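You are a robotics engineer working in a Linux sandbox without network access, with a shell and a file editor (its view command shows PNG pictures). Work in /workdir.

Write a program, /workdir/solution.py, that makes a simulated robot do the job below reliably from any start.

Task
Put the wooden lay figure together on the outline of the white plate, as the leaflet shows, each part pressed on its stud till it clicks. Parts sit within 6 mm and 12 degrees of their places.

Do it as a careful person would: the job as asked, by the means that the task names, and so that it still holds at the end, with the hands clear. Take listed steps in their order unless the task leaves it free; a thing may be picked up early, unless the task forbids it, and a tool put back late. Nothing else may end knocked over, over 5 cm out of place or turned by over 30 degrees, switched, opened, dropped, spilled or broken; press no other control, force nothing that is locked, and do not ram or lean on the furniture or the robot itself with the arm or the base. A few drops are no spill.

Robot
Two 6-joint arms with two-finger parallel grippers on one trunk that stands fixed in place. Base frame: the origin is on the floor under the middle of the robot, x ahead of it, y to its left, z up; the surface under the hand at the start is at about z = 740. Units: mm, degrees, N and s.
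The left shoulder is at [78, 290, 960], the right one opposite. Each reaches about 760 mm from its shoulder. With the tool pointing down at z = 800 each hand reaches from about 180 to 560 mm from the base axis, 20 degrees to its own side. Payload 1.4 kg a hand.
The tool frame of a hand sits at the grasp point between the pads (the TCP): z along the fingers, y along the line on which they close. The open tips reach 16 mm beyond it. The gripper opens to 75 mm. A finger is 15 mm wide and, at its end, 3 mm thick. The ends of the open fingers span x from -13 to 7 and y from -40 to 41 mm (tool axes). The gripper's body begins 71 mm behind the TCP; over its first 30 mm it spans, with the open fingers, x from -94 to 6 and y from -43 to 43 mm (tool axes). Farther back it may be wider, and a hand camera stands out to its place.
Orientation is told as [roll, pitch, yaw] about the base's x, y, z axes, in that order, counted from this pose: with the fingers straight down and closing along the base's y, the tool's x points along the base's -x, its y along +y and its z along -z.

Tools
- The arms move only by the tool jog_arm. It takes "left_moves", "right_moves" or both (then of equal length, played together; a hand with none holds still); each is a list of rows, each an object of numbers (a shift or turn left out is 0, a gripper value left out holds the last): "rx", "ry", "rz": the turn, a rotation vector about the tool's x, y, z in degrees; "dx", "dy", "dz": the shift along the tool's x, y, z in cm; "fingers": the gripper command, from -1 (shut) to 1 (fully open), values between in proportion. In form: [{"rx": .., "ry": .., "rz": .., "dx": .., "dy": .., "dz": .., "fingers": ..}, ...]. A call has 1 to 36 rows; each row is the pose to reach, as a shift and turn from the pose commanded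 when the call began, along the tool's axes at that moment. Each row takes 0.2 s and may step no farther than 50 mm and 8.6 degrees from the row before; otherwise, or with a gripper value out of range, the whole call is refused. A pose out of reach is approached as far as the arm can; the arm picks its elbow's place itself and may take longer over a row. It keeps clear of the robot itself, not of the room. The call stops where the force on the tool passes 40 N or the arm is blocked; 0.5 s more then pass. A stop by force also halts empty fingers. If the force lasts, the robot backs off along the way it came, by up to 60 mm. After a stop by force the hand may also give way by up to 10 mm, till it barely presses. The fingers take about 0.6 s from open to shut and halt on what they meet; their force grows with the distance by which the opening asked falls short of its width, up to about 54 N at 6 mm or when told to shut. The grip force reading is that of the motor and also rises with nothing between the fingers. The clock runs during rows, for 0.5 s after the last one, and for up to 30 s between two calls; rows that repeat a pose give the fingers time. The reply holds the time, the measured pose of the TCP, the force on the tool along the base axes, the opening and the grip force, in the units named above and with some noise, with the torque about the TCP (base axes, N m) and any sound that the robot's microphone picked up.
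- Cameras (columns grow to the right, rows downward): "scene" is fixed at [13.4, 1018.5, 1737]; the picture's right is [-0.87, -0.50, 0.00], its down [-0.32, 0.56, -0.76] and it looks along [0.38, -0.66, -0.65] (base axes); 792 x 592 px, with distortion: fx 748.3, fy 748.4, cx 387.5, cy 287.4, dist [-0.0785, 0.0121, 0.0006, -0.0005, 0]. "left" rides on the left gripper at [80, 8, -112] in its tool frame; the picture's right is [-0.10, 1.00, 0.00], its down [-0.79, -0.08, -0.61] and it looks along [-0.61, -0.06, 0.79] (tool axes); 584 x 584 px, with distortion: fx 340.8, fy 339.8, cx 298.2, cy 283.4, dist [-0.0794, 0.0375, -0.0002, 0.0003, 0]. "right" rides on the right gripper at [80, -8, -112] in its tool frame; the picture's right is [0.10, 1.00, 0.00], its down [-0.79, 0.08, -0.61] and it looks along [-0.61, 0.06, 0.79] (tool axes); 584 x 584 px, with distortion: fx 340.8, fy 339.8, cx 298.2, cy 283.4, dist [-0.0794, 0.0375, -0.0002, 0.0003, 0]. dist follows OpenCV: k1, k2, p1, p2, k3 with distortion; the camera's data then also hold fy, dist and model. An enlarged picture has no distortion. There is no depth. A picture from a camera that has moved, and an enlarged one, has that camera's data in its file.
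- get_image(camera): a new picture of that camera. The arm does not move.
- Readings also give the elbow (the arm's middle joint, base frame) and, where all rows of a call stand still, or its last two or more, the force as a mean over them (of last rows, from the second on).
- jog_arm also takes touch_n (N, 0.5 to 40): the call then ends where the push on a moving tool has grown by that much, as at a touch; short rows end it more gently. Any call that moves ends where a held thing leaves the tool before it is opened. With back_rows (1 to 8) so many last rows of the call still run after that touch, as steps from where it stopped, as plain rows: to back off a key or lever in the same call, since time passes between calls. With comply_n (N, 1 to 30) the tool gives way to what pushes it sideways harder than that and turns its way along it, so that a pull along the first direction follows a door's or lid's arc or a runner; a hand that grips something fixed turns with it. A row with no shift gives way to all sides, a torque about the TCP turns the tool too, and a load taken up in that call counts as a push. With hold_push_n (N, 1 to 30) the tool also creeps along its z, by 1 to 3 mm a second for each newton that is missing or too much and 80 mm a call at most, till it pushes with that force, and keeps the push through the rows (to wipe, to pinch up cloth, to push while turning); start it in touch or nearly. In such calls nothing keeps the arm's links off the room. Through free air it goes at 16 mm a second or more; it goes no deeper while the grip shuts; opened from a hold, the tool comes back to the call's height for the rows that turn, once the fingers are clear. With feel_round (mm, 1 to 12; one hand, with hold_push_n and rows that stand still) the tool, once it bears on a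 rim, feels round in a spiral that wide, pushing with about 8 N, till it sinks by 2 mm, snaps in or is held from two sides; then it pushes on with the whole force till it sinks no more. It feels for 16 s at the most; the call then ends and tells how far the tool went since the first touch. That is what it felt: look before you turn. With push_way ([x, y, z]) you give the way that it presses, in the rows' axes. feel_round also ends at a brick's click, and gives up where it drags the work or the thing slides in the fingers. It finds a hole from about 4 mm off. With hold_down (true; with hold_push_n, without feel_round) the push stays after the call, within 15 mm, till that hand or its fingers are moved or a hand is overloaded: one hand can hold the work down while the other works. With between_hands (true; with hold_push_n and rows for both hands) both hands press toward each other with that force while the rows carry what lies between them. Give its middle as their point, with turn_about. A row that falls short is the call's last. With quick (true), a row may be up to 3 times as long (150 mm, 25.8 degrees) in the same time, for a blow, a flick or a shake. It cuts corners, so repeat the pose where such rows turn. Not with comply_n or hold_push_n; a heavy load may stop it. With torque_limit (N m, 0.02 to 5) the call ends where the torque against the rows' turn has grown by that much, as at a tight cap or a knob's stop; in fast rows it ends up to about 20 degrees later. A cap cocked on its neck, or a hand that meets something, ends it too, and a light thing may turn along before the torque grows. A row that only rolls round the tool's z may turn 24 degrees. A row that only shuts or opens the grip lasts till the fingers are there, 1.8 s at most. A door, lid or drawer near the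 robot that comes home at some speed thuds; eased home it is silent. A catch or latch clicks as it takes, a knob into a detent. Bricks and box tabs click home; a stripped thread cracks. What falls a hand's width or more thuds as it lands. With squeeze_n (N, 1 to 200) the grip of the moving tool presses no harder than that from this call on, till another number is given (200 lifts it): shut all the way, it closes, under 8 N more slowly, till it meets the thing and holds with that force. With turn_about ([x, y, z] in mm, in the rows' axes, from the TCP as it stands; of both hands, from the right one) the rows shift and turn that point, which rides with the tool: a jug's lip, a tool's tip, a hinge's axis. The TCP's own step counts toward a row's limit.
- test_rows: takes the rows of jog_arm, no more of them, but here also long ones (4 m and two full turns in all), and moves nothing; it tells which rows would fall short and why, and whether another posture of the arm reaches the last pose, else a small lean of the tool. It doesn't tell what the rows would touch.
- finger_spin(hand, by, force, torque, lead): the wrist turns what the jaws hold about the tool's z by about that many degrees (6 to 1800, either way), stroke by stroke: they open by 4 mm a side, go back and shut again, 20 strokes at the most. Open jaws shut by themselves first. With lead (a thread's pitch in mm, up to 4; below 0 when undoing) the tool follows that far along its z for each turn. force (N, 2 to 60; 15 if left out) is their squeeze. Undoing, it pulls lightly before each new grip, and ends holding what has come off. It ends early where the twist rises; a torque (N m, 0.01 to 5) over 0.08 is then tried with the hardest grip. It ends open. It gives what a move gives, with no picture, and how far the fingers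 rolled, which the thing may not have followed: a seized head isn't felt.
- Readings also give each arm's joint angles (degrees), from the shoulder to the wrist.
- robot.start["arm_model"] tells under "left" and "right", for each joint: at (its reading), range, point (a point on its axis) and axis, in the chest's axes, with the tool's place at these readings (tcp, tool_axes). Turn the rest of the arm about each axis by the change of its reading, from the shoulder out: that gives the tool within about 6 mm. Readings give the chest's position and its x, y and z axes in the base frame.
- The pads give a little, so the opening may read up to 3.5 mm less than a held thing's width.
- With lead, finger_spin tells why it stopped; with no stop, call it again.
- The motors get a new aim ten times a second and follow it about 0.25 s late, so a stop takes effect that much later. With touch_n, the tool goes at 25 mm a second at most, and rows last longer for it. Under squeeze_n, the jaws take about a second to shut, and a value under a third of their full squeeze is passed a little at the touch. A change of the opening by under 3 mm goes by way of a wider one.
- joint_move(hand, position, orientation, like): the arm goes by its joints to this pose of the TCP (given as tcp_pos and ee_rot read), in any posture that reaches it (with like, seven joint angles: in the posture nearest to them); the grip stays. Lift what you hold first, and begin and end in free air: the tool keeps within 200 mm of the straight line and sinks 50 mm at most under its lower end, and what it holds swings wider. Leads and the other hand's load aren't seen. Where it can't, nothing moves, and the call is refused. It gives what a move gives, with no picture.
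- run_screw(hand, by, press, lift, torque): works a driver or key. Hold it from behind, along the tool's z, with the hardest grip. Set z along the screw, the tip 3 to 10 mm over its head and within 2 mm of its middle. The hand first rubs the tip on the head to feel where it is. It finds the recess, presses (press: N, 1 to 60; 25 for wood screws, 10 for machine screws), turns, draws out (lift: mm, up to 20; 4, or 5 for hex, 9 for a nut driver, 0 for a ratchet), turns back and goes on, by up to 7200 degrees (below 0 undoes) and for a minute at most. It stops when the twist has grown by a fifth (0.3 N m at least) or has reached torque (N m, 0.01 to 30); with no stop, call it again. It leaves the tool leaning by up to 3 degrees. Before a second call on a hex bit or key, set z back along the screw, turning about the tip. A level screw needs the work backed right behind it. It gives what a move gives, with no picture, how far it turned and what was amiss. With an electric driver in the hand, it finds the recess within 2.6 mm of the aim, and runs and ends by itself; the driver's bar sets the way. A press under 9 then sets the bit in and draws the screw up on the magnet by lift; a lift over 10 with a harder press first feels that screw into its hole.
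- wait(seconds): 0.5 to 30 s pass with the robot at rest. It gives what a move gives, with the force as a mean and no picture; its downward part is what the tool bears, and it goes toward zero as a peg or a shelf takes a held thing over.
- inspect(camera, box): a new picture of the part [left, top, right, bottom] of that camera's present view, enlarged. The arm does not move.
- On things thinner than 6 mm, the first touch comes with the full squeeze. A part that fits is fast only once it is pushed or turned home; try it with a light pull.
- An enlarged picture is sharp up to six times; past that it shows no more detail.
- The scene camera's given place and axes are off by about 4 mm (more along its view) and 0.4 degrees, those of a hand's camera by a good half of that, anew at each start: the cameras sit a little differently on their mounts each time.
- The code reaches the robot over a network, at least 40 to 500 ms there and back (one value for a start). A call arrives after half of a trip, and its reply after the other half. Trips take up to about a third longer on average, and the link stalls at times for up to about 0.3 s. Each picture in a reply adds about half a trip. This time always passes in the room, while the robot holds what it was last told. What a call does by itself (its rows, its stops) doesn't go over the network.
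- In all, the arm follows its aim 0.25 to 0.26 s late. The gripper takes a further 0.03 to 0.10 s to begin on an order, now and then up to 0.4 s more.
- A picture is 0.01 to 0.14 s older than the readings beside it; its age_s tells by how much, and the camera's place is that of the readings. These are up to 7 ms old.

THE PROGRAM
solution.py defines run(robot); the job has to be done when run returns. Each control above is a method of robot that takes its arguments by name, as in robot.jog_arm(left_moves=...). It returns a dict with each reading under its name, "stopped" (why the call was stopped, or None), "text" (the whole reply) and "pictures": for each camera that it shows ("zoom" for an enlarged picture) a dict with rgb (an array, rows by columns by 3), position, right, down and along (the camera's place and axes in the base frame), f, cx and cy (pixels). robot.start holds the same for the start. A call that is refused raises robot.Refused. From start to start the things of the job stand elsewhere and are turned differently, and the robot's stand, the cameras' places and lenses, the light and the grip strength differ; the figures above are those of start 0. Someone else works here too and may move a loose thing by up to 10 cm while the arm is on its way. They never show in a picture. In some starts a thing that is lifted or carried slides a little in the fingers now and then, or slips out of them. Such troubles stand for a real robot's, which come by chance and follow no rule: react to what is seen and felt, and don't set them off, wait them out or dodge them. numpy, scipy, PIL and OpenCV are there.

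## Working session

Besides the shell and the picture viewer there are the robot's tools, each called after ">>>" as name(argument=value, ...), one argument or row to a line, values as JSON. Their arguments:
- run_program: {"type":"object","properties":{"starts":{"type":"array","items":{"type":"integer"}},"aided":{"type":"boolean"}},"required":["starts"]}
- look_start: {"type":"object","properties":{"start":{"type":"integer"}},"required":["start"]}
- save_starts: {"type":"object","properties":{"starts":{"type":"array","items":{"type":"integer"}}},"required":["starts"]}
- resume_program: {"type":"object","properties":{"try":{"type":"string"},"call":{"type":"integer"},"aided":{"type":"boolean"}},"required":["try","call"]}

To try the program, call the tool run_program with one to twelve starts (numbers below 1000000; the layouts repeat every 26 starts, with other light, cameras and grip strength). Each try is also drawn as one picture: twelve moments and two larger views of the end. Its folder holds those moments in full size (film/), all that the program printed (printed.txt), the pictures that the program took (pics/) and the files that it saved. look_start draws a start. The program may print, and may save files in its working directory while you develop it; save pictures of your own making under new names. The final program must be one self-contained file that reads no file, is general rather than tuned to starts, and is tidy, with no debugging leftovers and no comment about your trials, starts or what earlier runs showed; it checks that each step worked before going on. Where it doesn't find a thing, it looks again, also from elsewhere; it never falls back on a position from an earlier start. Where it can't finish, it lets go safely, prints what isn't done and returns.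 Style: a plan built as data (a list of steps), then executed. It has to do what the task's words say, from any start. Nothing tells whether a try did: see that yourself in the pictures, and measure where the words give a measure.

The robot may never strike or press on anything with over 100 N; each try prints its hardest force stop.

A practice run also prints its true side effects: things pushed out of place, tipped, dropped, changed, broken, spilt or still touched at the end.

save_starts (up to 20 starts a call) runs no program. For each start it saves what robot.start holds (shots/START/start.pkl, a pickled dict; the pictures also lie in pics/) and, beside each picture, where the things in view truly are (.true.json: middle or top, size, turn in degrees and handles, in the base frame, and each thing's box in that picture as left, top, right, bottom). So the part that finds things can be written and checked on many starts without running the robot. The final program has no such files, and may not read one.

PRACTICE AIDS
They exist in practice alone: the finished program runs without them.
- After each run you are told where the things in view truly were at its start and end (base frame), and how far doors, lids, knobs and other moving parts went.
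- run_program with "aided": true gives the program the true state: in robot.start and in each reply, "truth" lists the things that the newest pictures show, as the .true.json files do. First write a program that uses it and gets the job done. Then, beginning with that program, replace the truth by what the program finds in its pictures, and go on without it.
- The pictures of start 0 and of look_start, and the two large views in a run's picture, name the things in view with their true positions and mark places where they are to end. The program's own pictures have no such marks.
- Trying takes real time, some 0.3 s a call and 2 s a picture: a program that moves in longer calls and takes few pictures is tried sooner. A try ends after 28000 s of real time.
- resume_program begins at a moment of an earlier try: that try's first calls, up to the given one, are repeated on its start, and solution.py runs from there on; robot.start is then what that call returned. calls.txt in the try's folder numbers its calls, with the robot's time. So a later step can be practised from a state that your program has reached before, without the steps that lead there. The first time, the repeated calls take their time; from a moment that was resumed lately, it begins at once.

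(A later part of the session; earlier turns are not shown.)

```bash
cd /workdir; cat src/f_plate.py src/g_sight.py src/h_grasp.py
```

```text
# ------------------------------------------------------------------------------------------ finding the plate


def plate_guesses(view, count=3):
    """Likely poses of the plate: its printed figure is matched to the picture as seen from above."""
    cell, origin = 4., np.array([150., -550])
    grid = np.stack(np.meshgrid(np.arange(200), np.arange(275)), -1) * cell + origin
    pixels = view.project(np.concatenate([grid, np.full((275, 200, 1), PLATE_TOP)], -1))
    grey = cv2.remap(view.image(1.).min(2), pixels.astype(np.float32), None, cv2.INTER_LINEAR)
    white = np.percentile(grey[view.inside(pixels)], 98)
    above = np.clip((grey / white - .6) / .35, 0, 1).astype(np.float32)

    def bands(picture):
        return cv2.GaussianBlur(picture, (0, 0), 1) - .85 * cv2.GaussianBlur(picture, (0, 0), 4)

    above, guesses = cv2.copyMakeBorder(bands(above), *[70] * 4, cv2.BORDER_CONSTANT), []
    for angle in range(-180, 180, 3):
        drawing = np.zeros((141, 141), np.float32)
        for figure, shade in [(np.c_[PLATE_CORNERS, np.zeros(4)], 1.)] + [(f, .6) for f in PLATE.figures]:
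            corners = (figure @ turn(Z * angle).T)[:, :2] / cell + 70
            cv2.fillPoly(drawing, [(corners * 16).astype(np.int32)], shade, shift=4)
        _, score, _, at = cv2.minMaxLoc(cv2.matchTemplate(above, bands(drawing), cv2.TM_CCORR))
        guesses.append((score, level_pose(*(origin + cell * np.array(at)), PLATE_TOP, angle)))
    best = []
    for _, T in sorted(guesses, key=lambda g: -g[0]):
        if all(gap(T, other)[0] > 20 or gap(T, other)[1] > 8 for other in best):
            best.append(T)
    return best[:count]


def fit_plate(views, sigma):
    fits = [view.fit([(PLATE, HERE)], T, sigma, (8, 6, 4, 3, 2, 2))
            for view in views for T in plate_guesses(view)]
    return max(fits, key=lambda fit: fit.share)


def disc(radius):
    span = np.arange(-int(radius), int(radius) + 1)
    return (np.hypot(*np.meshgrid(span, span)) <= radius + .45).astype(np.uint8)


def from_above(view, picture, points):
    """The picture's values at a grid of points; not a number where the camera can't see them."""
    local = apply(inv(view.T), points)
    pixels = view.pixels(local).astype(np.float32)
    values = cv2.remap(np.where(view.blocked(), np.nan, picture).astype(np.float32), pixels, None, cv2.INTER_LINEAR)
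    return np.where(view.inside(pixels) & (local[..., 2] > 30), values, np.nan)


class Bench:
    """The board that the plate lies on and the table's near edge, in the frame of the plate as it lay at first."""

    def __init__(self, views, plate):
        self.frame = plate
        xs, ys = np.arange(-760, 760, 2.), np.arange(-480, 300, 2.)

        def step(cue, z, axis, band, allowed, rising):
            """Where the cue changes most along one axis, taken over a band of the other."""
            layers = np.array([from_above(view, cue(view), self.grid(xs, ys, z)) for view in views])
            layers, places = (layers[:, band], xs) if axis == 0 else (np.swapaxes(layers, 1, 2)[:, band], ys)
            steps = np.ma.masked_invalid(layers[..., 2:] - layers[..., :-2]).reshape(-1, len(places) - 2) * rising
            evidence = steps.clip(-.1, .1).filled(0).sum(0) / (steps.count(0) + 30)
            return places[1:-1][np.where(allowed[1:-1], evidence, -1).argmax()]

        (x0, y0), (x1, y1) = PLATE_CORNERS[0], PLATE_CORNERS[2]
        abreast = (ys > y0 - 60) & (ys < y1 - 10)
        left = step(View.shade, BOARD_TOP, 0, abreast, xs < x0 - 20, -1)
        right = step(View.shade, BOARD_TOP, 0, abreast, xs > x1 + 20, 1)
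        width = (xs > left) & (xs < right)
        front = step(View.shade, TABLE_TOP, 1, width, ys < y0 - 15, -1)
        back = step(View.shade, BOARD_TOP, 1, width & ((xs < x0 - 15) | (xs > x1 + 15)), (ys > y1 - 10) & (ys < y1 + 100), 1)
        self.low, self.high = np.array([left, front]), np.array([right, back])
        self.edge = step(View.warmth, TABLE_TOP, 1, width, ys < front - 14, -1)

    def grid(self, xs, ys, z):
        return apply(self.frame, np.stack(np.broadcast_arrays(xs, ys[:, None], z - PLATE_TOP), -1))

    def outside(self, points, plate):
        """How far the points lie outside the board, and outside the plate (below 0: inside)."""
        boxes = (self.frame, self.low, self.high), (plate, PLATE_CORNERS[0], PLATE_CORNERS[2])
        plans = [(apply(inv(T), points)[..., :2], low, high) for T, low, high in boxes]
        return [np.maximum(low - xy, xy - high).max(-1) for xy, low, high in plans]

    def level(self, points, plate):
        off_board, off_plate = self.outside(points, plate)
        return np.where(off_plate < 0, PLATE_TOP, np.where(off_board < 0, BOARD_TOP, TABLE_TOP))

    def flat_under(self, points, plate, margin):
        """Whether all the points stand over one level, clear of its edges."""
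        sides = [(d.max(-1) < -margin, d.min(-1) > margin) for d in self.outside(points, plate)]
        return sides[1][0] | sides[1][1] & (sides[0][0] | sides[0][1])

    def rested(self, part, T, plate):
        corners = apply(T, part.corners)
        return shifted(T, Z * (self.level(corners, plate) - corners[:, 2]).max())

    def clutter(self, view, plate):
        """The pixels that may be of wood without being a part: the floor and the sides of board and plate."""
        far = [[x, y, TABLE_TOP - PLATE_TOP] for x in (-1500, 1500) for y in (self.edge + 2, self.edge - 900)]
        pieces = [apply(self.frame, far)]
        for T, low, high, top in ((self.frame, self.low, self.high, -9), (plate, PLATE_CORNERS[0], PLATE_CORNERS[2], 0)):
            corners = np.array([low, [high[0], low[1]], high, [low[0], high[1]]])
            for a, b in zip(corners, np.roll(corners, -1, 0)):
                out = np.cross([*unit(b - a), 0], Z)[:2]
                if (apply(inv(T), view.T[:3, 3])[:2] - a) @ out > 0:
                    pieces.append(apply(T, prism([a - 2 * out, a + 2 * out, b - 2 * out, b + 2 * out], top - 9, top)))
        return view.painted(pieces)


# ------------------------------------------------------------------------------------------ finding the parts

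WARM = .13  # wood and the bag are warmer in colour than table, board and plate by more than this
UPRIGHT = [(0, 0)]
ASKEW = [(28, 0), (-28, 0), (0, 20), (0, -20), (90, 0), (-90, 0), (140, 0), (-140, 0), (180, 0)]  # roll and pitch


def unexplained(view, bench, plate, known, split=False):
    """The middles of warm patches of a part's size that none of the known things accounts for."""
    xs, ys = np.arange(bench.low[0] - 260, bench.high[0] + 260, 1.5), np.arange(bench.edge - 15, bench.high[1] + 130, 1.5)
    grid = bench.grid(xs, ys, BOARD_TOP + 6)
    taken = bench.clutter(view, plate) | view.painted([p for shape, T in known for p in shape.pieces(T, 3)])
    warmth = from_above(view, np.where(taken, np.nan, view.warmth()), grid)
    if np.isnan(warmth).all():
        return []
    warm = (warmth - np.nanpercentile(warmth, 40) > WARM).astype(np.uint8)
    warm = cv2.morphologyEx(cv2.morphologyEx(warm, cv2.MORPH_CLOSE, disc(2)), cv2.MORPH_OPEN, disc(1))
    warm = cv2.morphologyEx(warm | cv2.morphologyEx(warm, cv2.MORPH_CLOSE, disc(7)) & np.isnan(warmth), cv2.MORPH_OPEN, disc(2))
    if split:
        bulk = cv2.dilate(cv2.morphologyEx(warm, cv2.MORPH_OPEN, disc(12)), disc(2))
        warm = cv2.morphologyEx(warm & ~bulk, cv2.MORPH_OPEN, disc(3))
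    count, labels, stats, middles = cv2.connectedComponentsWithStats(warm)
    return [grid[int(middles[i, 1]), int(middles[i, 0])] for i in range(1, count)
            if 110 < stats[i, 4] * 1.5 ** 2 < 7500 and stats[i, 2:4].max() * 1.5 < 190]


class Patch:
    """A warm patch in an enlarged picture, at about a pixel to the mm, and the parts that it could be."""

    def __init__(self, view, spot, bench, plate, known):
        self.view, self.bench, self.plate, self.known = view, bench, plate, known
        self.scale = apply(inv(view.T), spot)[2] / view.f
        vague = bench.clutter(view, plate) | view.blocked() | view.painted([p for s, T in known for p in s.pieces(T, 1)])
        chroma = self.shrunk(-np.diff(view.tone, axis=2))
        self.vague = self.shrunk(vague.astype(np.float32)) > .3
        if not self.vague.all():
            chroma -= np.percentile(chroma[~self.vague], 35, axis=0)
        warm = (chroma @ WARMTH > WARM) & ~self.vague
        warm = cv2.morphologyEx(warm.astype(np.uint8), cv2.MORPH_CLOSE, disc(2))
        warm = cv2.morphologyEx(warm, cv2.MORPH_OPEN, disc(2))
        bridged = warm | (cv2.morphologyEx(warm, cv2.MORPH_CLOSE, disc(8)) & self.vague)
        count, labels = cv2.connectedComponents(bridged)
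        rows, columns = np.nonzero(warm)
        away = norm(np.c_[columns, rows] - view.project(spot) * self.scale, axis=1)
        self.area = 0
        if (away < 30).any():
            votes = np.bincount(labels[rows, columns], np.exp(-away / 8), count)
            self.own = (labels == votes.argmax()) & (away.min() < 30) & (bridged > 0)
            self.own &= norm(np.stack(np.indices(warm.shape)[::-1], -1) - view.project(spot) * self.scale, axis=-1) < 75
            self.area = self.own.sum()
            self.image = np.where(self.own, 1, np.where(self.vague, .35, 0)).astype(np.float32)
            self.points = view.on_level(np.argwhere(self.own)[:, ::-1] / self.scale, spot[2])
            red, yellow = np.median(chroma[self.own & (warm > 0)], axis=0)
            hue = np.degrees(np.arctan2(yellow, red))
            self.colours = [c for c, fits in (("red", red > .55), ("dark", hue < 46 and red < .7), ("pale", hue > 38)) if fits]
            self.spot = spot if self.area > 3500 else self.points.mean(0)

    def shrunk(self, picture):
        return cv2.resize(picture, None, fx=self.scale, fy=self.scale, interpolation=cv2.INTER_AREA)

    def match(self, part, T, slide=14):
        """How well the part's silhouette fits the patch, and its pose where it fits best."""
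        pixels = [self.view.project(p) * self.scale for p in part.pieces(T)]
        low, high = np.vstack(pixels).min(0).astype(int) - 6, np.vstack(pixels).max(0).astype(int) + 7
        inside = np.zeros((high - low)[::-1], np.uint8)
        for piece in pixels:
            cv2.fillConvexPoly(inside, cv2.convexHull(((piece - low - .5) * 8).astype(np.int32)), 1, shift=3)
        around = cv2.dilate(inside, disc(4)) - inside
        stencil = inside * (1 / inside.sum() + .5 / max(self.area, inside.sum())) - around / around.sum()
        window = cv2.warpAffine(self.image, np.c_[np.eye(2), slide - low], tuple(high - low + 2 * slide), borderValue=.35)
        _, score, _, at = cv2.minMaxLoc(cv2.matchTemplate(window, stencil.astype(np.float32), cv2.TM_CCORR))
        middle = apply(T, part.middle)
        aim = self.view.on_level(self.view.project(middle) + (np.array(at) - slide) / self.scale, middle[2])
        return score / 1.5, shifted(T, aim - middle)

    def placed(self, part, R, middle):
        """The part at rest in this attitude, where the line of sight to that middle puts it."""
        T = pose(R, middle - R @ part.middle)
        for _ in range(2):
            height = apply(self.bench.rested(part, T, self.plate), part.middle)[2]
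            T = pose(R, self.view.on_level(self.view.project(middle), height) - R @ part.middle)
        return T

    def guesses(self, parts, attitudes):
        spreads, axes = np.linalg.eigh(np.cov(self.points[:, :2].T))
        axis, length = np.degrees(np.arctan2(axes[1, 1], axes[0, 1])), np.ptp(self.points[:, :2] @ axes[:, 1])
        slim = spreads[1] > 2.6 * spreads[0] and self.area < 3500
        angles = axis + (np.add.outer([0, 180], [-12, 0, 12]).ravel() if slim else np.arange(0, 360, 20))
        found = []
        for part in parts:
            if length < 1.5 * part.radius - 22:
                continue
            for roll, pitch in attitudes:
                R = turn(pitch * Y) @ turn(roll * X)
                middle = apply(self.placed(part, R, self.spot), part.middle)
                poses = pose(turn(np.outer(angles, Z)) @ R)
                tries = [self.match(part, shifted(T, middle - apply(T, part.middle))) for T in poses]
                for k in np.argsort([-score for score, _ in tries])[:2]:
                    found.append((tries[k][0], part, tries[k][1], (roll, pitch) == (0, 0)))
        return sorted(found, key=lambda f: -f[0])

    def refined(self, part, T, upright):
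        middle = apply(T, part.middle)
        _, T = max((self.match(part, turned_about(middle, turn(a * Z)) @ T, 4) for a in (-8, -4, 0, 4, 8)), key=lambda m: m[0])
        T = self.placed(part, T[:3, :3], apply(T, part.middle))
        flat = upright and self.bench.flat_under(apply(T, part.corners), self.plate, 2)
        fit = self.view.fit([(part, HERE)], T, (1, 1, 10, 6, 6, 2) if flat else (14, 14, 14, 6, 6, 3),
                            (16, 12, 8, 6, 4, 4, 3, 2, 2), others=self.known)
        fit.score = (fit.share + self.match(part, fit.T, 0)[0]) / 2
        return fit

    def recognise(self, names):
        """The best fit of each likely part."""
        parts = [PARTS[name] for name in names if self.area > 150 and PARTS[name].colour in self.colours]
        fits = {}
        for attitudes, most in ((UPRIGHT, 5), (ASKEW, 9)) if parts else ():
            guesses = self.guesses(parts, attitudes)
            for score, part, T, upright in guesses[:most]:
                if score > max(guesses[0][0] - .15, .4):
                    fit = self.refined(part, T, upright)
                    if part.name not in fits or fit.score > fits[part.name].score:
                        fits[part.name] = fit
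            if any(fit.share > .72 and fit.score > .78 for fit in fits.values()):
                break
        return fits


# ------------------------------------------------------------------------------------------- choosing grasps

ROOMS = np.array([0, 1, 2, 3.5, 5, 8])  # free room round the fingers
ROOM_COST = np.array([np.inf, 6, 2.5, 1, .3, 0])
GAPS = np.array([2.5, 4.5, 8])  # between each finger and the part when the gripper is opened for it
LEANS = np.array([-38, -30, -20, -10, 0, 10, 20, 30, 40, 50])  # about the closing line; above 0 the camera goes down
SEAT_ROLLS = np.array([0, -4, 4, -7, 7])  # an eye still slips over its stud when rolled this much, which adds reach
REGRASP_COST = 7.


class Relief:
    """The heights of things, mm by mm, and how much room points have above them."""

    def __init__(self, low, high, floor):
        self.low = np.array(low)
        self.heights = np.full((np.array(high) - self.low)[::-1], floor, np.float32)

    def cells(self, points):
        columns, rows = np.moveaxis((points[..., :2] - self.low + .5).astype(int), -1, 0)
        return rows.clip(0, self.heights.shape[0] - 1), columns.clip(0, self.heights.shape[1] - 1)

    def add_slab(self, corners):
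        mask = cv2.fillConvexPoly(np.zeros(self.heights.shape, np.uint8), np.c_[self.cells(corners)[::-1]].astype(np.int32), 1)
        np.maximum(self.heights, corners[0, 2], out=self.heights, where=mask > 0)

    def add(self, shape, T):
        points = apply(T, shape.skin)
        np.maximum.at(self.heights, self.cells(points), points[:, 2].astype(np.float32))

    @cached_property
    def widened(self):
        return [cv2.dilate(self.heights, disc(room)) for room in ROOMS[1:]]

    def room(self, points, above=1.2):
        """For each set of points, which of ROOMS is free round all of them."""
        cells = self.cells(points)
        return sum((points[..., 2] - above > heights[cells]).all(-1) for heights in self.widened)


def relief_of(bench, plate, things):
    relief = Relief((100, -950), (1150, 950), TABLE_TOP)

    def slab(T, low, high, z):
        relief.add_slab(apply(T, np.array([[*low, z], [high[0], low[1], z], [*high, z], [low[0], high[1], z]])))

    slab(bench.frame, bench.low, bench.high, BOARD_TOP - PLATE_TOP)
    slab(plate, PLATE_CORNERS[0], PLATE_CORNERS[2], 0)
    for back in range(0, 100, 20):  # the leaflet stands behind the plate and leans back
        slab(bench.frame, (PLATE_CORNERS[0, 0], bench.high[1] + 18 + back), (PLATE_CORNERS[2, 0], 400), 30 + 2.6 * back)
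    for shape, T in things:
        relief.add(shape, T)
    return relief


def pinch(at, yaw, lean):
    """The tool with its lowest tip at the height of a point, and the end of its pads centred on it."""
    R = turn(yaw * Z) @ turn(-lean * Y) @ DOWN
    edges = np.array([[FINGER[0, 1], 0, FINGER[0, 0]], [FINGER[1, 1], 0, FINGER[1, 0]], [FINGER[1, 2], 0, FINGER[1, 0]],
                      [FINGER[0, 2], 0, FINGER[0, 0]]], float)
    rim = along(edges, .5)[0] @ R.T
    end = rim[rim[:, 2] < rim[:, 2].min() + 4.5]
    return pose(R, np.array(at) - [*(end[:, :2].min(0) + end[:, :2].max(0)) / 2, end[:, 2].min()])


@dataclass
class Grasps:
    T: np.ndarray  # the tool in the part's frame
    width: np.ndarray
    cost: np.ndarray
    seat_cost: np.ndarray  # on top of that, for pressing the part on with this grasp
    points: np.ndarray  # of the gripper, for each of GAPS
    room: np.ndarray  # that the part itself leaves, for each of GAPS

    def __getitem__(self, k):
        return Grasps(*(field[k] for field in vars(self).values()))

    @staticmethod
    def of(shape, rows, T=HERE, floor=0.):
        """Grasps from rows of pose, width and costs, on a shape that lies at the pose T."""
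        points = np.array([[apply(row[0], gripper_points(min(round(row[1] + 2 * g, 1), FULL_OPENING))) for g in GAPS]
                           for row in rows], np.float32)
        own = Relief(T[:2, 3].astype(int) - 160, T[:2, 3].astype(int) + 160, floor)
        own.add(shape, T)
        return Grasps(*map(np.array, zip(*rows)), points, own.room(apply(T, points)))

    @staticmethod
    def held(part, T, width, seat_cost):
        """A grasp as it has turned out, and the same with the part let go a little short of its place."""
        grasps = Grasps.of(part, [(shifted(T, short * Z), width, short, seat_cost) for short in (0, 1.5, 3)])
        grasps.room[:] = [2, 3, 3]
        return grasps

    @staticmethod
    def at(shape, sites, T=HERE, floor=0.):
        """The grasps that the shape leaves room for.  A site: point, yaw, width, cost and cost for seating."""
        rows = [(inv(T) @ pinch(at, yaw + flip, lean), width, cost + (lean / 30) ** 2, seat + (max(lean - 15, 0) / 15) ** 2)
                for at, yaw, width, cost, seat in sites for flip in (0, 180) for lean in LEANS]
        grasps = Grasps.of(shape, rows, T, floor)
        return grasps[grasps.room.max(1) > 0]

    def rate(self, arm, T, relief):
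        """The cost of each grasp on the part at the pose T, and the opening to come with."""
        cost, opening = reach_cost(arm.slack(T @ self.T)), np.zeros(len(self.T))
        k = np.flatnonzero(np.isfinite(cost))
        rooms = np.minimum(relief.room(apply(T, self.points[k])), self.room[k])
        cost[k] += ROOM_COST[rooms.max(1)]
        opening[k] = np.minimum(self.width[k] + 2 * GAPS[rooms.argmax(1)], FULL_OPENING)
        return cost, opening

    def rate_seat(self, arm, T, relief):
        """The cost of pressing the part on at the pose T with each grasp, the roll to do it at, and the opening to let go with."""
        costs, openings = [], []
        for roll in SEAT_ROLLS:
            rolled = T @ seat_roll(roll)
            slack = np.minimum(arm.slack(rolled @ self.T), arm.slack(shifted(rolled @ self.T, 15 * Z)))
            cost, rooms = self.seat_cost + 2 * reach_cost(slack - 1) + (roll / 3.5) ** 2, np.zeros((len(slack), 2), int)
            k = np.flatnonzero(np.isfinite(cost))
            rooms[k] = relief.room(apply(rolled, self.points[k, :2]))
            costs.append(cost + .7 * ROOM_COST[rooms[:, 0]])
            openings.append(self.width + 2 * np.where(rooms[:, 1] > 1, GAPS[1], GAPS[0]))
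        best = np.argmin(costs, axis=0)
        return np.min(costs, axis=0), SEAT_ROLLS[best], np.array(openings)[best, np.arange(len(best))]


def seat_roll(roll):
    return turned_about(EYE_BOTTOM * Z, turn(roll * X))


def reach_cost(slack):
    return np.where(slack > 2.5, (17 - slack).clip(0) ** 2 / 25, np.inf)


@lru_cache(maxsize=None)
def grasps_of(part):
    """Where an upright part can be held: across its body, by its eye, a lug or a stud, or lengthwise."""
    never, sites = np.inf, []
    if part.kind == "pelvis":
        sites += [((6, 0, z), 0, 54, extra, 0) for z, extra in ((3.5, 0), (7, 1))]
    else:
        xs, widths = part.plan[:8:-1].T
        slopes = np.abs(np.gradient(widths, xs))
        for k in {widths[:7].argmax(), *(i for i in (2, 4, 6) if slopes[i] < .22)}:
            width = 2 * np.interp(xs[k] + np.array([-4, 0, 4]), xs, widths).max()
            sites += [((xs[k], 0, z), 0, width, 8 * slopes[k] + extra, xs[k] / 25) for z, extra in ((3, 0), (6, 1.2), (9, 4))]
        sites += [((0, 0, 9.4), yaw, 2 * LUG_RADIUS, 2 + abs(yaw) / 20, .5) for yaw in (-30, -15, 0, 15, 30)]
        far = part.length + LUG_RADIUS * bool(part.studs)
        if far + LUG_RADIUS < 62 and len(part.studs) < 2:
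            sites.append((((far - LUG_RADIUS) / 2, 0, 3), 90, far + LUG_RADIUS, 3, never))
    for x, y, _ in part.studs:
        towards = np.degrees(np.arctan2(y, x - part.middle[0]))
        sites += [((x, y, 2.6), towards + yaw, 2 * LUG_RADIUS, 3 + abs(yaw) / 20, never) for yaw in (-30, 0, 30)]
        sites += [((x, y, 9.2), towards + yaw, 2 * STUD_RADIUS, 6, never) for yaw in range(-90, 90, 30)]
    return Grasps.at(part, sites)


def grasps_overturned(part, T):
    """Grasps across a part that lies on its side or its back."""
    points, sites = apply(T, part.skin), []
    floor, axis = points[:, 2].min(), heading(T)
    for x in np.linspace(part.plan[:, 0].min(), part.plan[:, 0].max(), 7)[2:5]:
        frame = level_pose(*apply(T, [x, 0, 8])[:2], floor, axis)
        local = apply(inv(frame), points)
        across = local[np.abs(local[:, 0]) < 7, 1]
        sites += [(apply(frame, [0, (across.min() + across.max()) / 2, z]), axis, np.ptp(across), extra, np.inf)
                  for z, extra in ((3, 1), (5.5, 0)) if np.ptp(across) < 66]
    for x, y, _ in [np.zeros(3)] * (part.kind != "pelvis") if not sites else ():
        sites.append(([*apply(T, [x, y, 11.5])[:2], floor + 3], axis, 2 * LUG_RADIUS, 2, np.inf))
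    return Grasps.at(part, sites, T, floor)


def free_spots(part, bench, plate, things, keep_free=None):
    """Poses in which the part could lie flat and clear of the rest, and a cost for each.

    With keep_free, a later pose of the plate, they are off the plate and off its way there.
    """
    taken = Relief((100, -950), (1150, 950), 0)
    for shape, T in [(PLATE, plate)] + things:
        taken.add(shape, T)
    for share in np.linspace(0, 1, 4) if keep_free is not None else ():
        taken.add_slab(apply(blend(plate, keep_free, share), np.c_[PLATE_CORNERS, np.zeros(4)]))
    distance = cv2.distanceTransform((taken.heights == 0).astype(np.uint8), cv2.DIST_L2, 3)
    middles = bench.grid(np.arange(bench.low[0] - 110, bench.high[0] + 110, 21.), np.arange(bench.low[1] + 15, bench.high[1] - 10, 17.),
                         PLATE_TOP).reshape(-1, 3)
    middles = middles[distance[taken.cells(middles)] > 20]
    turns = turn(np.outer(np.arange(0, 360, 22.5), Z))
    poses = pose(turns, middles[:, None] - turns @ (part.middle * [1, 1, 0])).reshape(-1, 4, 4)
    flat = part.corners[:, :2]
    rim = apply(poses, along(np.c_[flat[ConvexHull(flat).vertices[::4]]] @ np.eye(2, 3), 12)[0])
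    room = distance[taken.cells(rim)].min(1)
    good = (room > 13) & bench.flat_under(rim, plate, 7) & (apply(inv(bench.frame), rim)[..., 1].min(1) > bench.edge + 45)
    poses[:, 2, 3] = bench.level(rim[:, 0], plate)
    return poses[good], (32 - room[good]).clip(0) / 8


def best_spot(spots, relief, first, second):
    """The cheapest spot to put a part on with one of the first grasps, for taking it up with one of the second.

    Each of the two is a list of arm, grasps and their costs.  Gives the total cost, the spot, and the first
    grasp as its arm, index and opening.
    """
    poses, bound = spots[0], spots[1].copy()
    for choices in (first, second) if second else (first,):
        bound += np.min([(costs + reach_cost(arm.slack(poses[:, None] @ grasps.T))).min(1) for arm, grasps, costs in choices], axis=0)
    best = np.inf, None, None
    for k in np.argsort(bound)[:120]:
        if bound[k] >= best[0] - .3:
            break
        total, chosen = spots[1][k], []
        for choices in (first, second) if second else (first,):
            rated = [(arm, costs, *grasps.rate(arm, poses[k], relief)) for arm, grasps, costs in choices]
            arm, costs, extra, opening = min(rated, key=lambda r: (r[1] + r[2]).min())
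            i = (costs + extra).argmin()
            total += costs[i] + extra[i]
            chosen.append((arm, i, opening[i]))
        if total < best[0]:
            best = total, poses[k], chosen[0]
    return best


def shortlist(arms, grasps, costs, most=36):
    """For each arm that has any, its cheapest grasps with their costs."""
    picks = [np.argsort(c)[:min(most, np.isfinite(c).sum())] for c in costs]
    return [(arm, grasps[k], c[k]) for arm, c, k in zip(arms, costs, picks) if len(k)]
```

```bash
cd /workdir; cat src/i_world.py
```

```text
# ------------------------------------------------------------------------------- keeping track of the things

CARRY_HEIGHT = PLATE_TOP + 40  # of the lowest point of the gripper and its load
FLAT, ASLANT, IN_HAND = (1, 1, 8, 5, 5, 2), (10, 10, 10, 5, 5, 3), (5, 5, 5, 3, 3, 3)  # how freely a fit may move a part


class Setback(Exception):
    """A move didn't come off; a fresh look may mend it."""


class World:
    """The arms, and what is known of the plate and the parts."""

    def __init__(self, robot):
        self.robot, self.belief, self.sounds = robot, Belief(), []
        self.arms = [Arm(robot, hand, self.belief, self.sounds) for hand in SIDE]
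        self.bench = self.busy = None
        self.loose = {}  # poses of the loose parts
        self.placed = {}  # poses of the parts of the figure, in the plate's frame
        self.load = None  # the part in the busy hand, and the tool's pose in its frame

    @property
    def plate(self):
        return self.belief.plate

    def things(self, but=None):
        poses = {name: self.plate @ T for name, T in self.placed.items()} | self.loose
        return [(PARTS[name], T) for name, T in poses.items() if name != but]

    def relief(self, but=None):
        return relief_of(self.bench, self.plate, [(PLATE, self.plate)] + self.things(but))

    def arm_near(self, point):
        return self.arms[int(point[1] < 0)]

    def travel(self, arm, goal, opening=None):
        """Goes up, across and down to the goal, with the other arm out of the way."""
        if self.busy not in (None, arm):
            self.park(self.busy)
        self.busy = arm
        points = gripper_points(FULL_OPENING)
        if self.load:
            points = np.vstack([points, apply(inv(self.load[1]), self.load[0].corners[::10])])

        def raised(T):
            return shifted(T, Z * max(0., CARRY_HEIGHT - apply(T, points)[:, 2].min()))

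        start, end = raised(arm.tool), raised(goal)
        across = arm.swing(start, end)
        bulge = np.sin(np.linspace(0, np.pi, len(across) + 1)[1:])
        relief = relief_of(self.bench, self.plate, []) if self.bench else None
        for back in range(0, 200, 30):
            path = [raised(shifted(T, -back * share * X)) for T, share in zip(across, bulge)]
            if relief is None or len(path) < 2 or relief.room(apply(np.array(path[:-1]), points)).min() == len(ROOMS) - 1:
                break
        rise = [start, start] if gap(start, arm.tool)[0] > 3 else []
        if rise and opening is not None and opening > arm.width + 1:
            arm.line(start)
            rise = []
        fall = [end, goal] if gap(end, goal)[0] > 3 else []
        if not arm.line(*rise, *path, *fall, pace=46, opening=opening):
            raise Setback(f"the {arm.hand} arm was stopped on its way")

    def park(self, arm):
        self.busy = arm
        self.travel(arm, pose(DOWN, [250, 450 * SIDE[arm.hand], 960]))
        self.busy = None

    def sight_plate(self, arm, view, reach, doubt=0.):
        """Learns from where plate and figure show in the view, up to reach mm from where they should."""
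        plate = self.plate
        group = [(PLATE, HERE)] + [(PARTS[name], T) for name, T in self.placed.items()]
        options = dict(pivot=apply(inv(plate), arm.tool[:3, 3]), others=[(PARTS[n], T) for n, T in self.loose.items()])
        sigma, pixels = (4, 4, 4, 12, 12, 12), reach * view.f / max(view.T[2, 3] - PLATE_TOP, 80)
        fit = view.fit(group, plate, sigma, (12, 8, 6, 4, 3, 2), **options) if reach <= 6 else None
        if fit is None or fit.share < .68:
            fit = max(fit, view.search(group, plate, sigma, min(max(pixels, 24), 130), **options),
                      key=lambda f: f.share if f else -1)
        if fit.share < .55 or fit.seen < 120:
            return False
        if doubt:
            self.belief.place_plate(plate, doubt)
        arm.sight_plate(fit)
        view.T = arm.tool @ arm.camera
        return True

    def facing(self):
        """The yaw at which a hand's picture shows the plate's long side level."""
        return (heading(self.plate) + 180) % 180 - 90

    def view_from_above(self, point, distance, arm=None, row=125):
        arm = arm or self.arm_near(point)
        self.travel(arm, arm.viewpoint(point, distance, self.facing(), row), None if self.load else FULL_OPENING)
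        return arm

    def find_plate(self):
        def scene():
            height, width = self.robot.start["pictures"]["scene"]["rgb"].shape[:2]
            return View(self.robot.inspect(camera="scene", box=[0, 0, width, height])["pictures"]["zoom"])

        views = [scene()]
        for arm in self.arms:
            self.park(arm)
        fit = fit_plate(views + [scene()], (.01, .01, 3, 8, 8, .01))
        self.belief.place_plate(fit.T)
        for arm in self.arms:
            if fit.share < .4:
                self.travel(arm, arm.viewpoint(np.array([560, 60 * SIDE[arm.hand], PLATE_TOP]), 430, 0, 170))
                fit = fit_plate([arm.look()], (5, 5, 5, 20, 20, 20))
                self.belief.place_plate(fit.T, 25)
        if fit.share < .4:
            raise Setback("the plate is not to be seen")

    def calibrate(self, arm):
        """Looks at the plate from a few places to learn how the arm's readings are off."""
        side, found, sightings = SIDE[arm.hand] * Y, False, 0
        for offset, distance, yaw in ((60, 300, 0), (130, 220, -30), (0, 230, -10), (90, 380, 10)):
            target = self.plate[:3, 3] + offset * side - 30 * X
            self.travel(arm, arm.viewpoint(target, distance, self.facing() + yaw * SIDE[arm.hand], 190), FULL_OPENING)
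            found = found or arm.find_fingers()
            sightings += self.sight_plate(arm, arm.look(np.array([.1, 0, .9, .8]) * arm.lens[2]), 10 if sightings else 55)
            if found and sightings >= 2:
                return
        if sightings < 2:
            raise Setback(f"the {arm.hand} hand doesn't see the plate")

    def lookouts(self):
        """Arms and points to look at that cover the table round the plate."""
        middle = self.bench.frame[:3, 3] if self.bench else self.plate[:3, 3]
        return [(arm, middle + [ahead, aside * SIDE[arm.hand], -9]) for arm in self.arms
                for ahead, aside in ((-190, 60), (-190, 340), (30, 340))]

    def overview(self, arm, point, distance=430):
        self.view_from_above(point, distance, arm)
        self.sight_plate(arm, arm.look_at(apply(self.plate, np.c_[PLATE_CORNERS, np.zeros(4)]), 0), 6)
        return arm.look()

    def survey(self):
        """Finds the board and all the loose parts."""
        views = [self.overview(arm, point) for arm, point in self.lookouts()]
        self.bench = self.bench or Bench(views, self.plate)
        self.loose = {}
        names = [name for name in PARTS if name not in self.placed]
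        spots = [spot for view in views for spot in self.spots_in(view)]
        records, done = [], []
        for spot in sorted(spots, key=lambda s: (self.remote(s), s[1])):
            if len(self.loose) == len(names):
                break
            if any(norm(spot - other) < 14 for other in done) or any(
                    norm(apply(T, part.corners)[:, :2] - spot[:2], axis=1).min() < 13 for part, T in self.things()):
                continue
            done.append(spot)
            records.append(self.study(spot, names))
            scores = np.array([[record[n].score if n in record else 0 for n in names] for record in records])
            self.loose = {names[j]: records[i][names[j]].T for i, j in zip(*linear_sum_assignment(scores, maximize=True))
                          if scores[i, j] > .6 and records[i][names[j]].share > .45}

    def remote(self, point):
        return self.bench.outside(point, self.plate)[0] > 65 and apply(inv(self.bench.frame), point)[1] > self.bench.high[1] + 65

    def spots_in(self, view, split=False):
        return unexplained(view, self.bench, self.plate, self.things(), split)

    def study(self, spot, names):
        """Looks closely at a spot and tells how well each of the named parts fits what lies there."""
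        arm = self.busy
        if arm:
            f, centre, size = arm.lens
            camera = arm.tool @ arm.camera
            local, ray = apply(inv(camera), spot), spot - camera[:3, 3]
            column, row = (local[:2] / local[2] * f + centre) / size
            room = 50 * f / local[2] / size
        if not arm or not (room < column < 1 - room and room < row < .43 - room / 2 and unit(ray)[2] < -.72 and norm(ray) < 500):
            arm = self.view_from_above(spot + [0, 70, 0], 370)
        view = arm.look_at(spot + ring((0, 0), 62, 0, 8), 0)
        return Patch(view, spot, self.bench, self.plate, self.things()).recognise(names)

    def search(self, name, near):
        """Looks for a part that isn't where it was: near a point first, then everywhere."""
        self.loose.pop(name, None)
        lookouts = [(None, near, 330), (None, near - 60 * X, 450)] + [(*lookout, 430) for lookout in self.lookouts()]
        for split in (False, True):
            tried = []
            for arm, point, distance in lookouts:
                view = self.overview(arm or self.arm_near(point), point, distance)
                spots = [s for s in self.spots_in(view, split) if not self.remote(s) or norm(s - near) < 110]
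                for spot in sorted(spots, key=lambda s: norm(s - near)):
                    if sum(norm(spot - other) < 18 for other in tried) < 2:
                        tried.append(spot)
                        self.identify(spot)
                        if name in self.loose:
                            return
            if not split:
                self.survey()
                if name in self.loose:
                    return
        raise Setback(f"the {name} is not to be found")

    def identify(self, spot):
        """Takes note of the loose part at a spot, be it one that is missing or one that was moved there."""
        fits = self.study(spot, [name for name in PARTS if name not in self.placed])
        name = max(fits, key=lambda n: fits[n].score + .08 * (n not in self.loose), default=None)
        if name and fits[name].score > (.72 if name in self.loose else .6) and fits[name].share > .45:
            self.loose[name] = fits[name].T

    def refit(self, view, name, T, reach):
        """The pose of a part that should lie within reach mm of T, or None."""
        part = PARTS[name]
        flat = tilt(T) < 4 and self.bench.flat_under(apply(T, part.corners), self.plate, 1)
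        if flat:
            T = level_pose(*T[:2, 3], self.bench.level(T[:3, 3], self.plate), heading(T))
        pixels = reach * view.f / norm(T[:3, 3] - view.T[:3, 3])
        fit = view.search([(part, HERE)], T, FLAT if flat else ASLANT, min(pixels, 90), .62, others=self.things(name))
        return fit.T if fit.share > .48 and fit.seen > 40 else None

    def refit_load(self, arm, view, reach=3):
        """Measures how the part sits in the hand, and keeps it from being taken for something behind it."""
        part, grasp = self.load
        T = view.T @ inv(arm.camera) @ inv(grasp)
        fit = view.fit([(part, HERE)], T, IN_HAND, (12, 8, 6, 4, 3, 2, 2), pivot=grasp[:3, 3]) if reach <= 3 else None
        if fit is None or fit.share < .62:
            other = view.search([(part, HERE)], T, np.multiply(IN_HAND, 2), 60, .62, pivot=grasp[:3, 3])
            fit = other if fit is None or other.share > fit.share + .03 else fit
        if fit.share > .45:
            self.load = part, inv(fit.T) @ view.T @ inv(arm.camera)
        view.blind.append((part, inv(self.load[1] @ arm.camera)))
        return fit.share > .45
```

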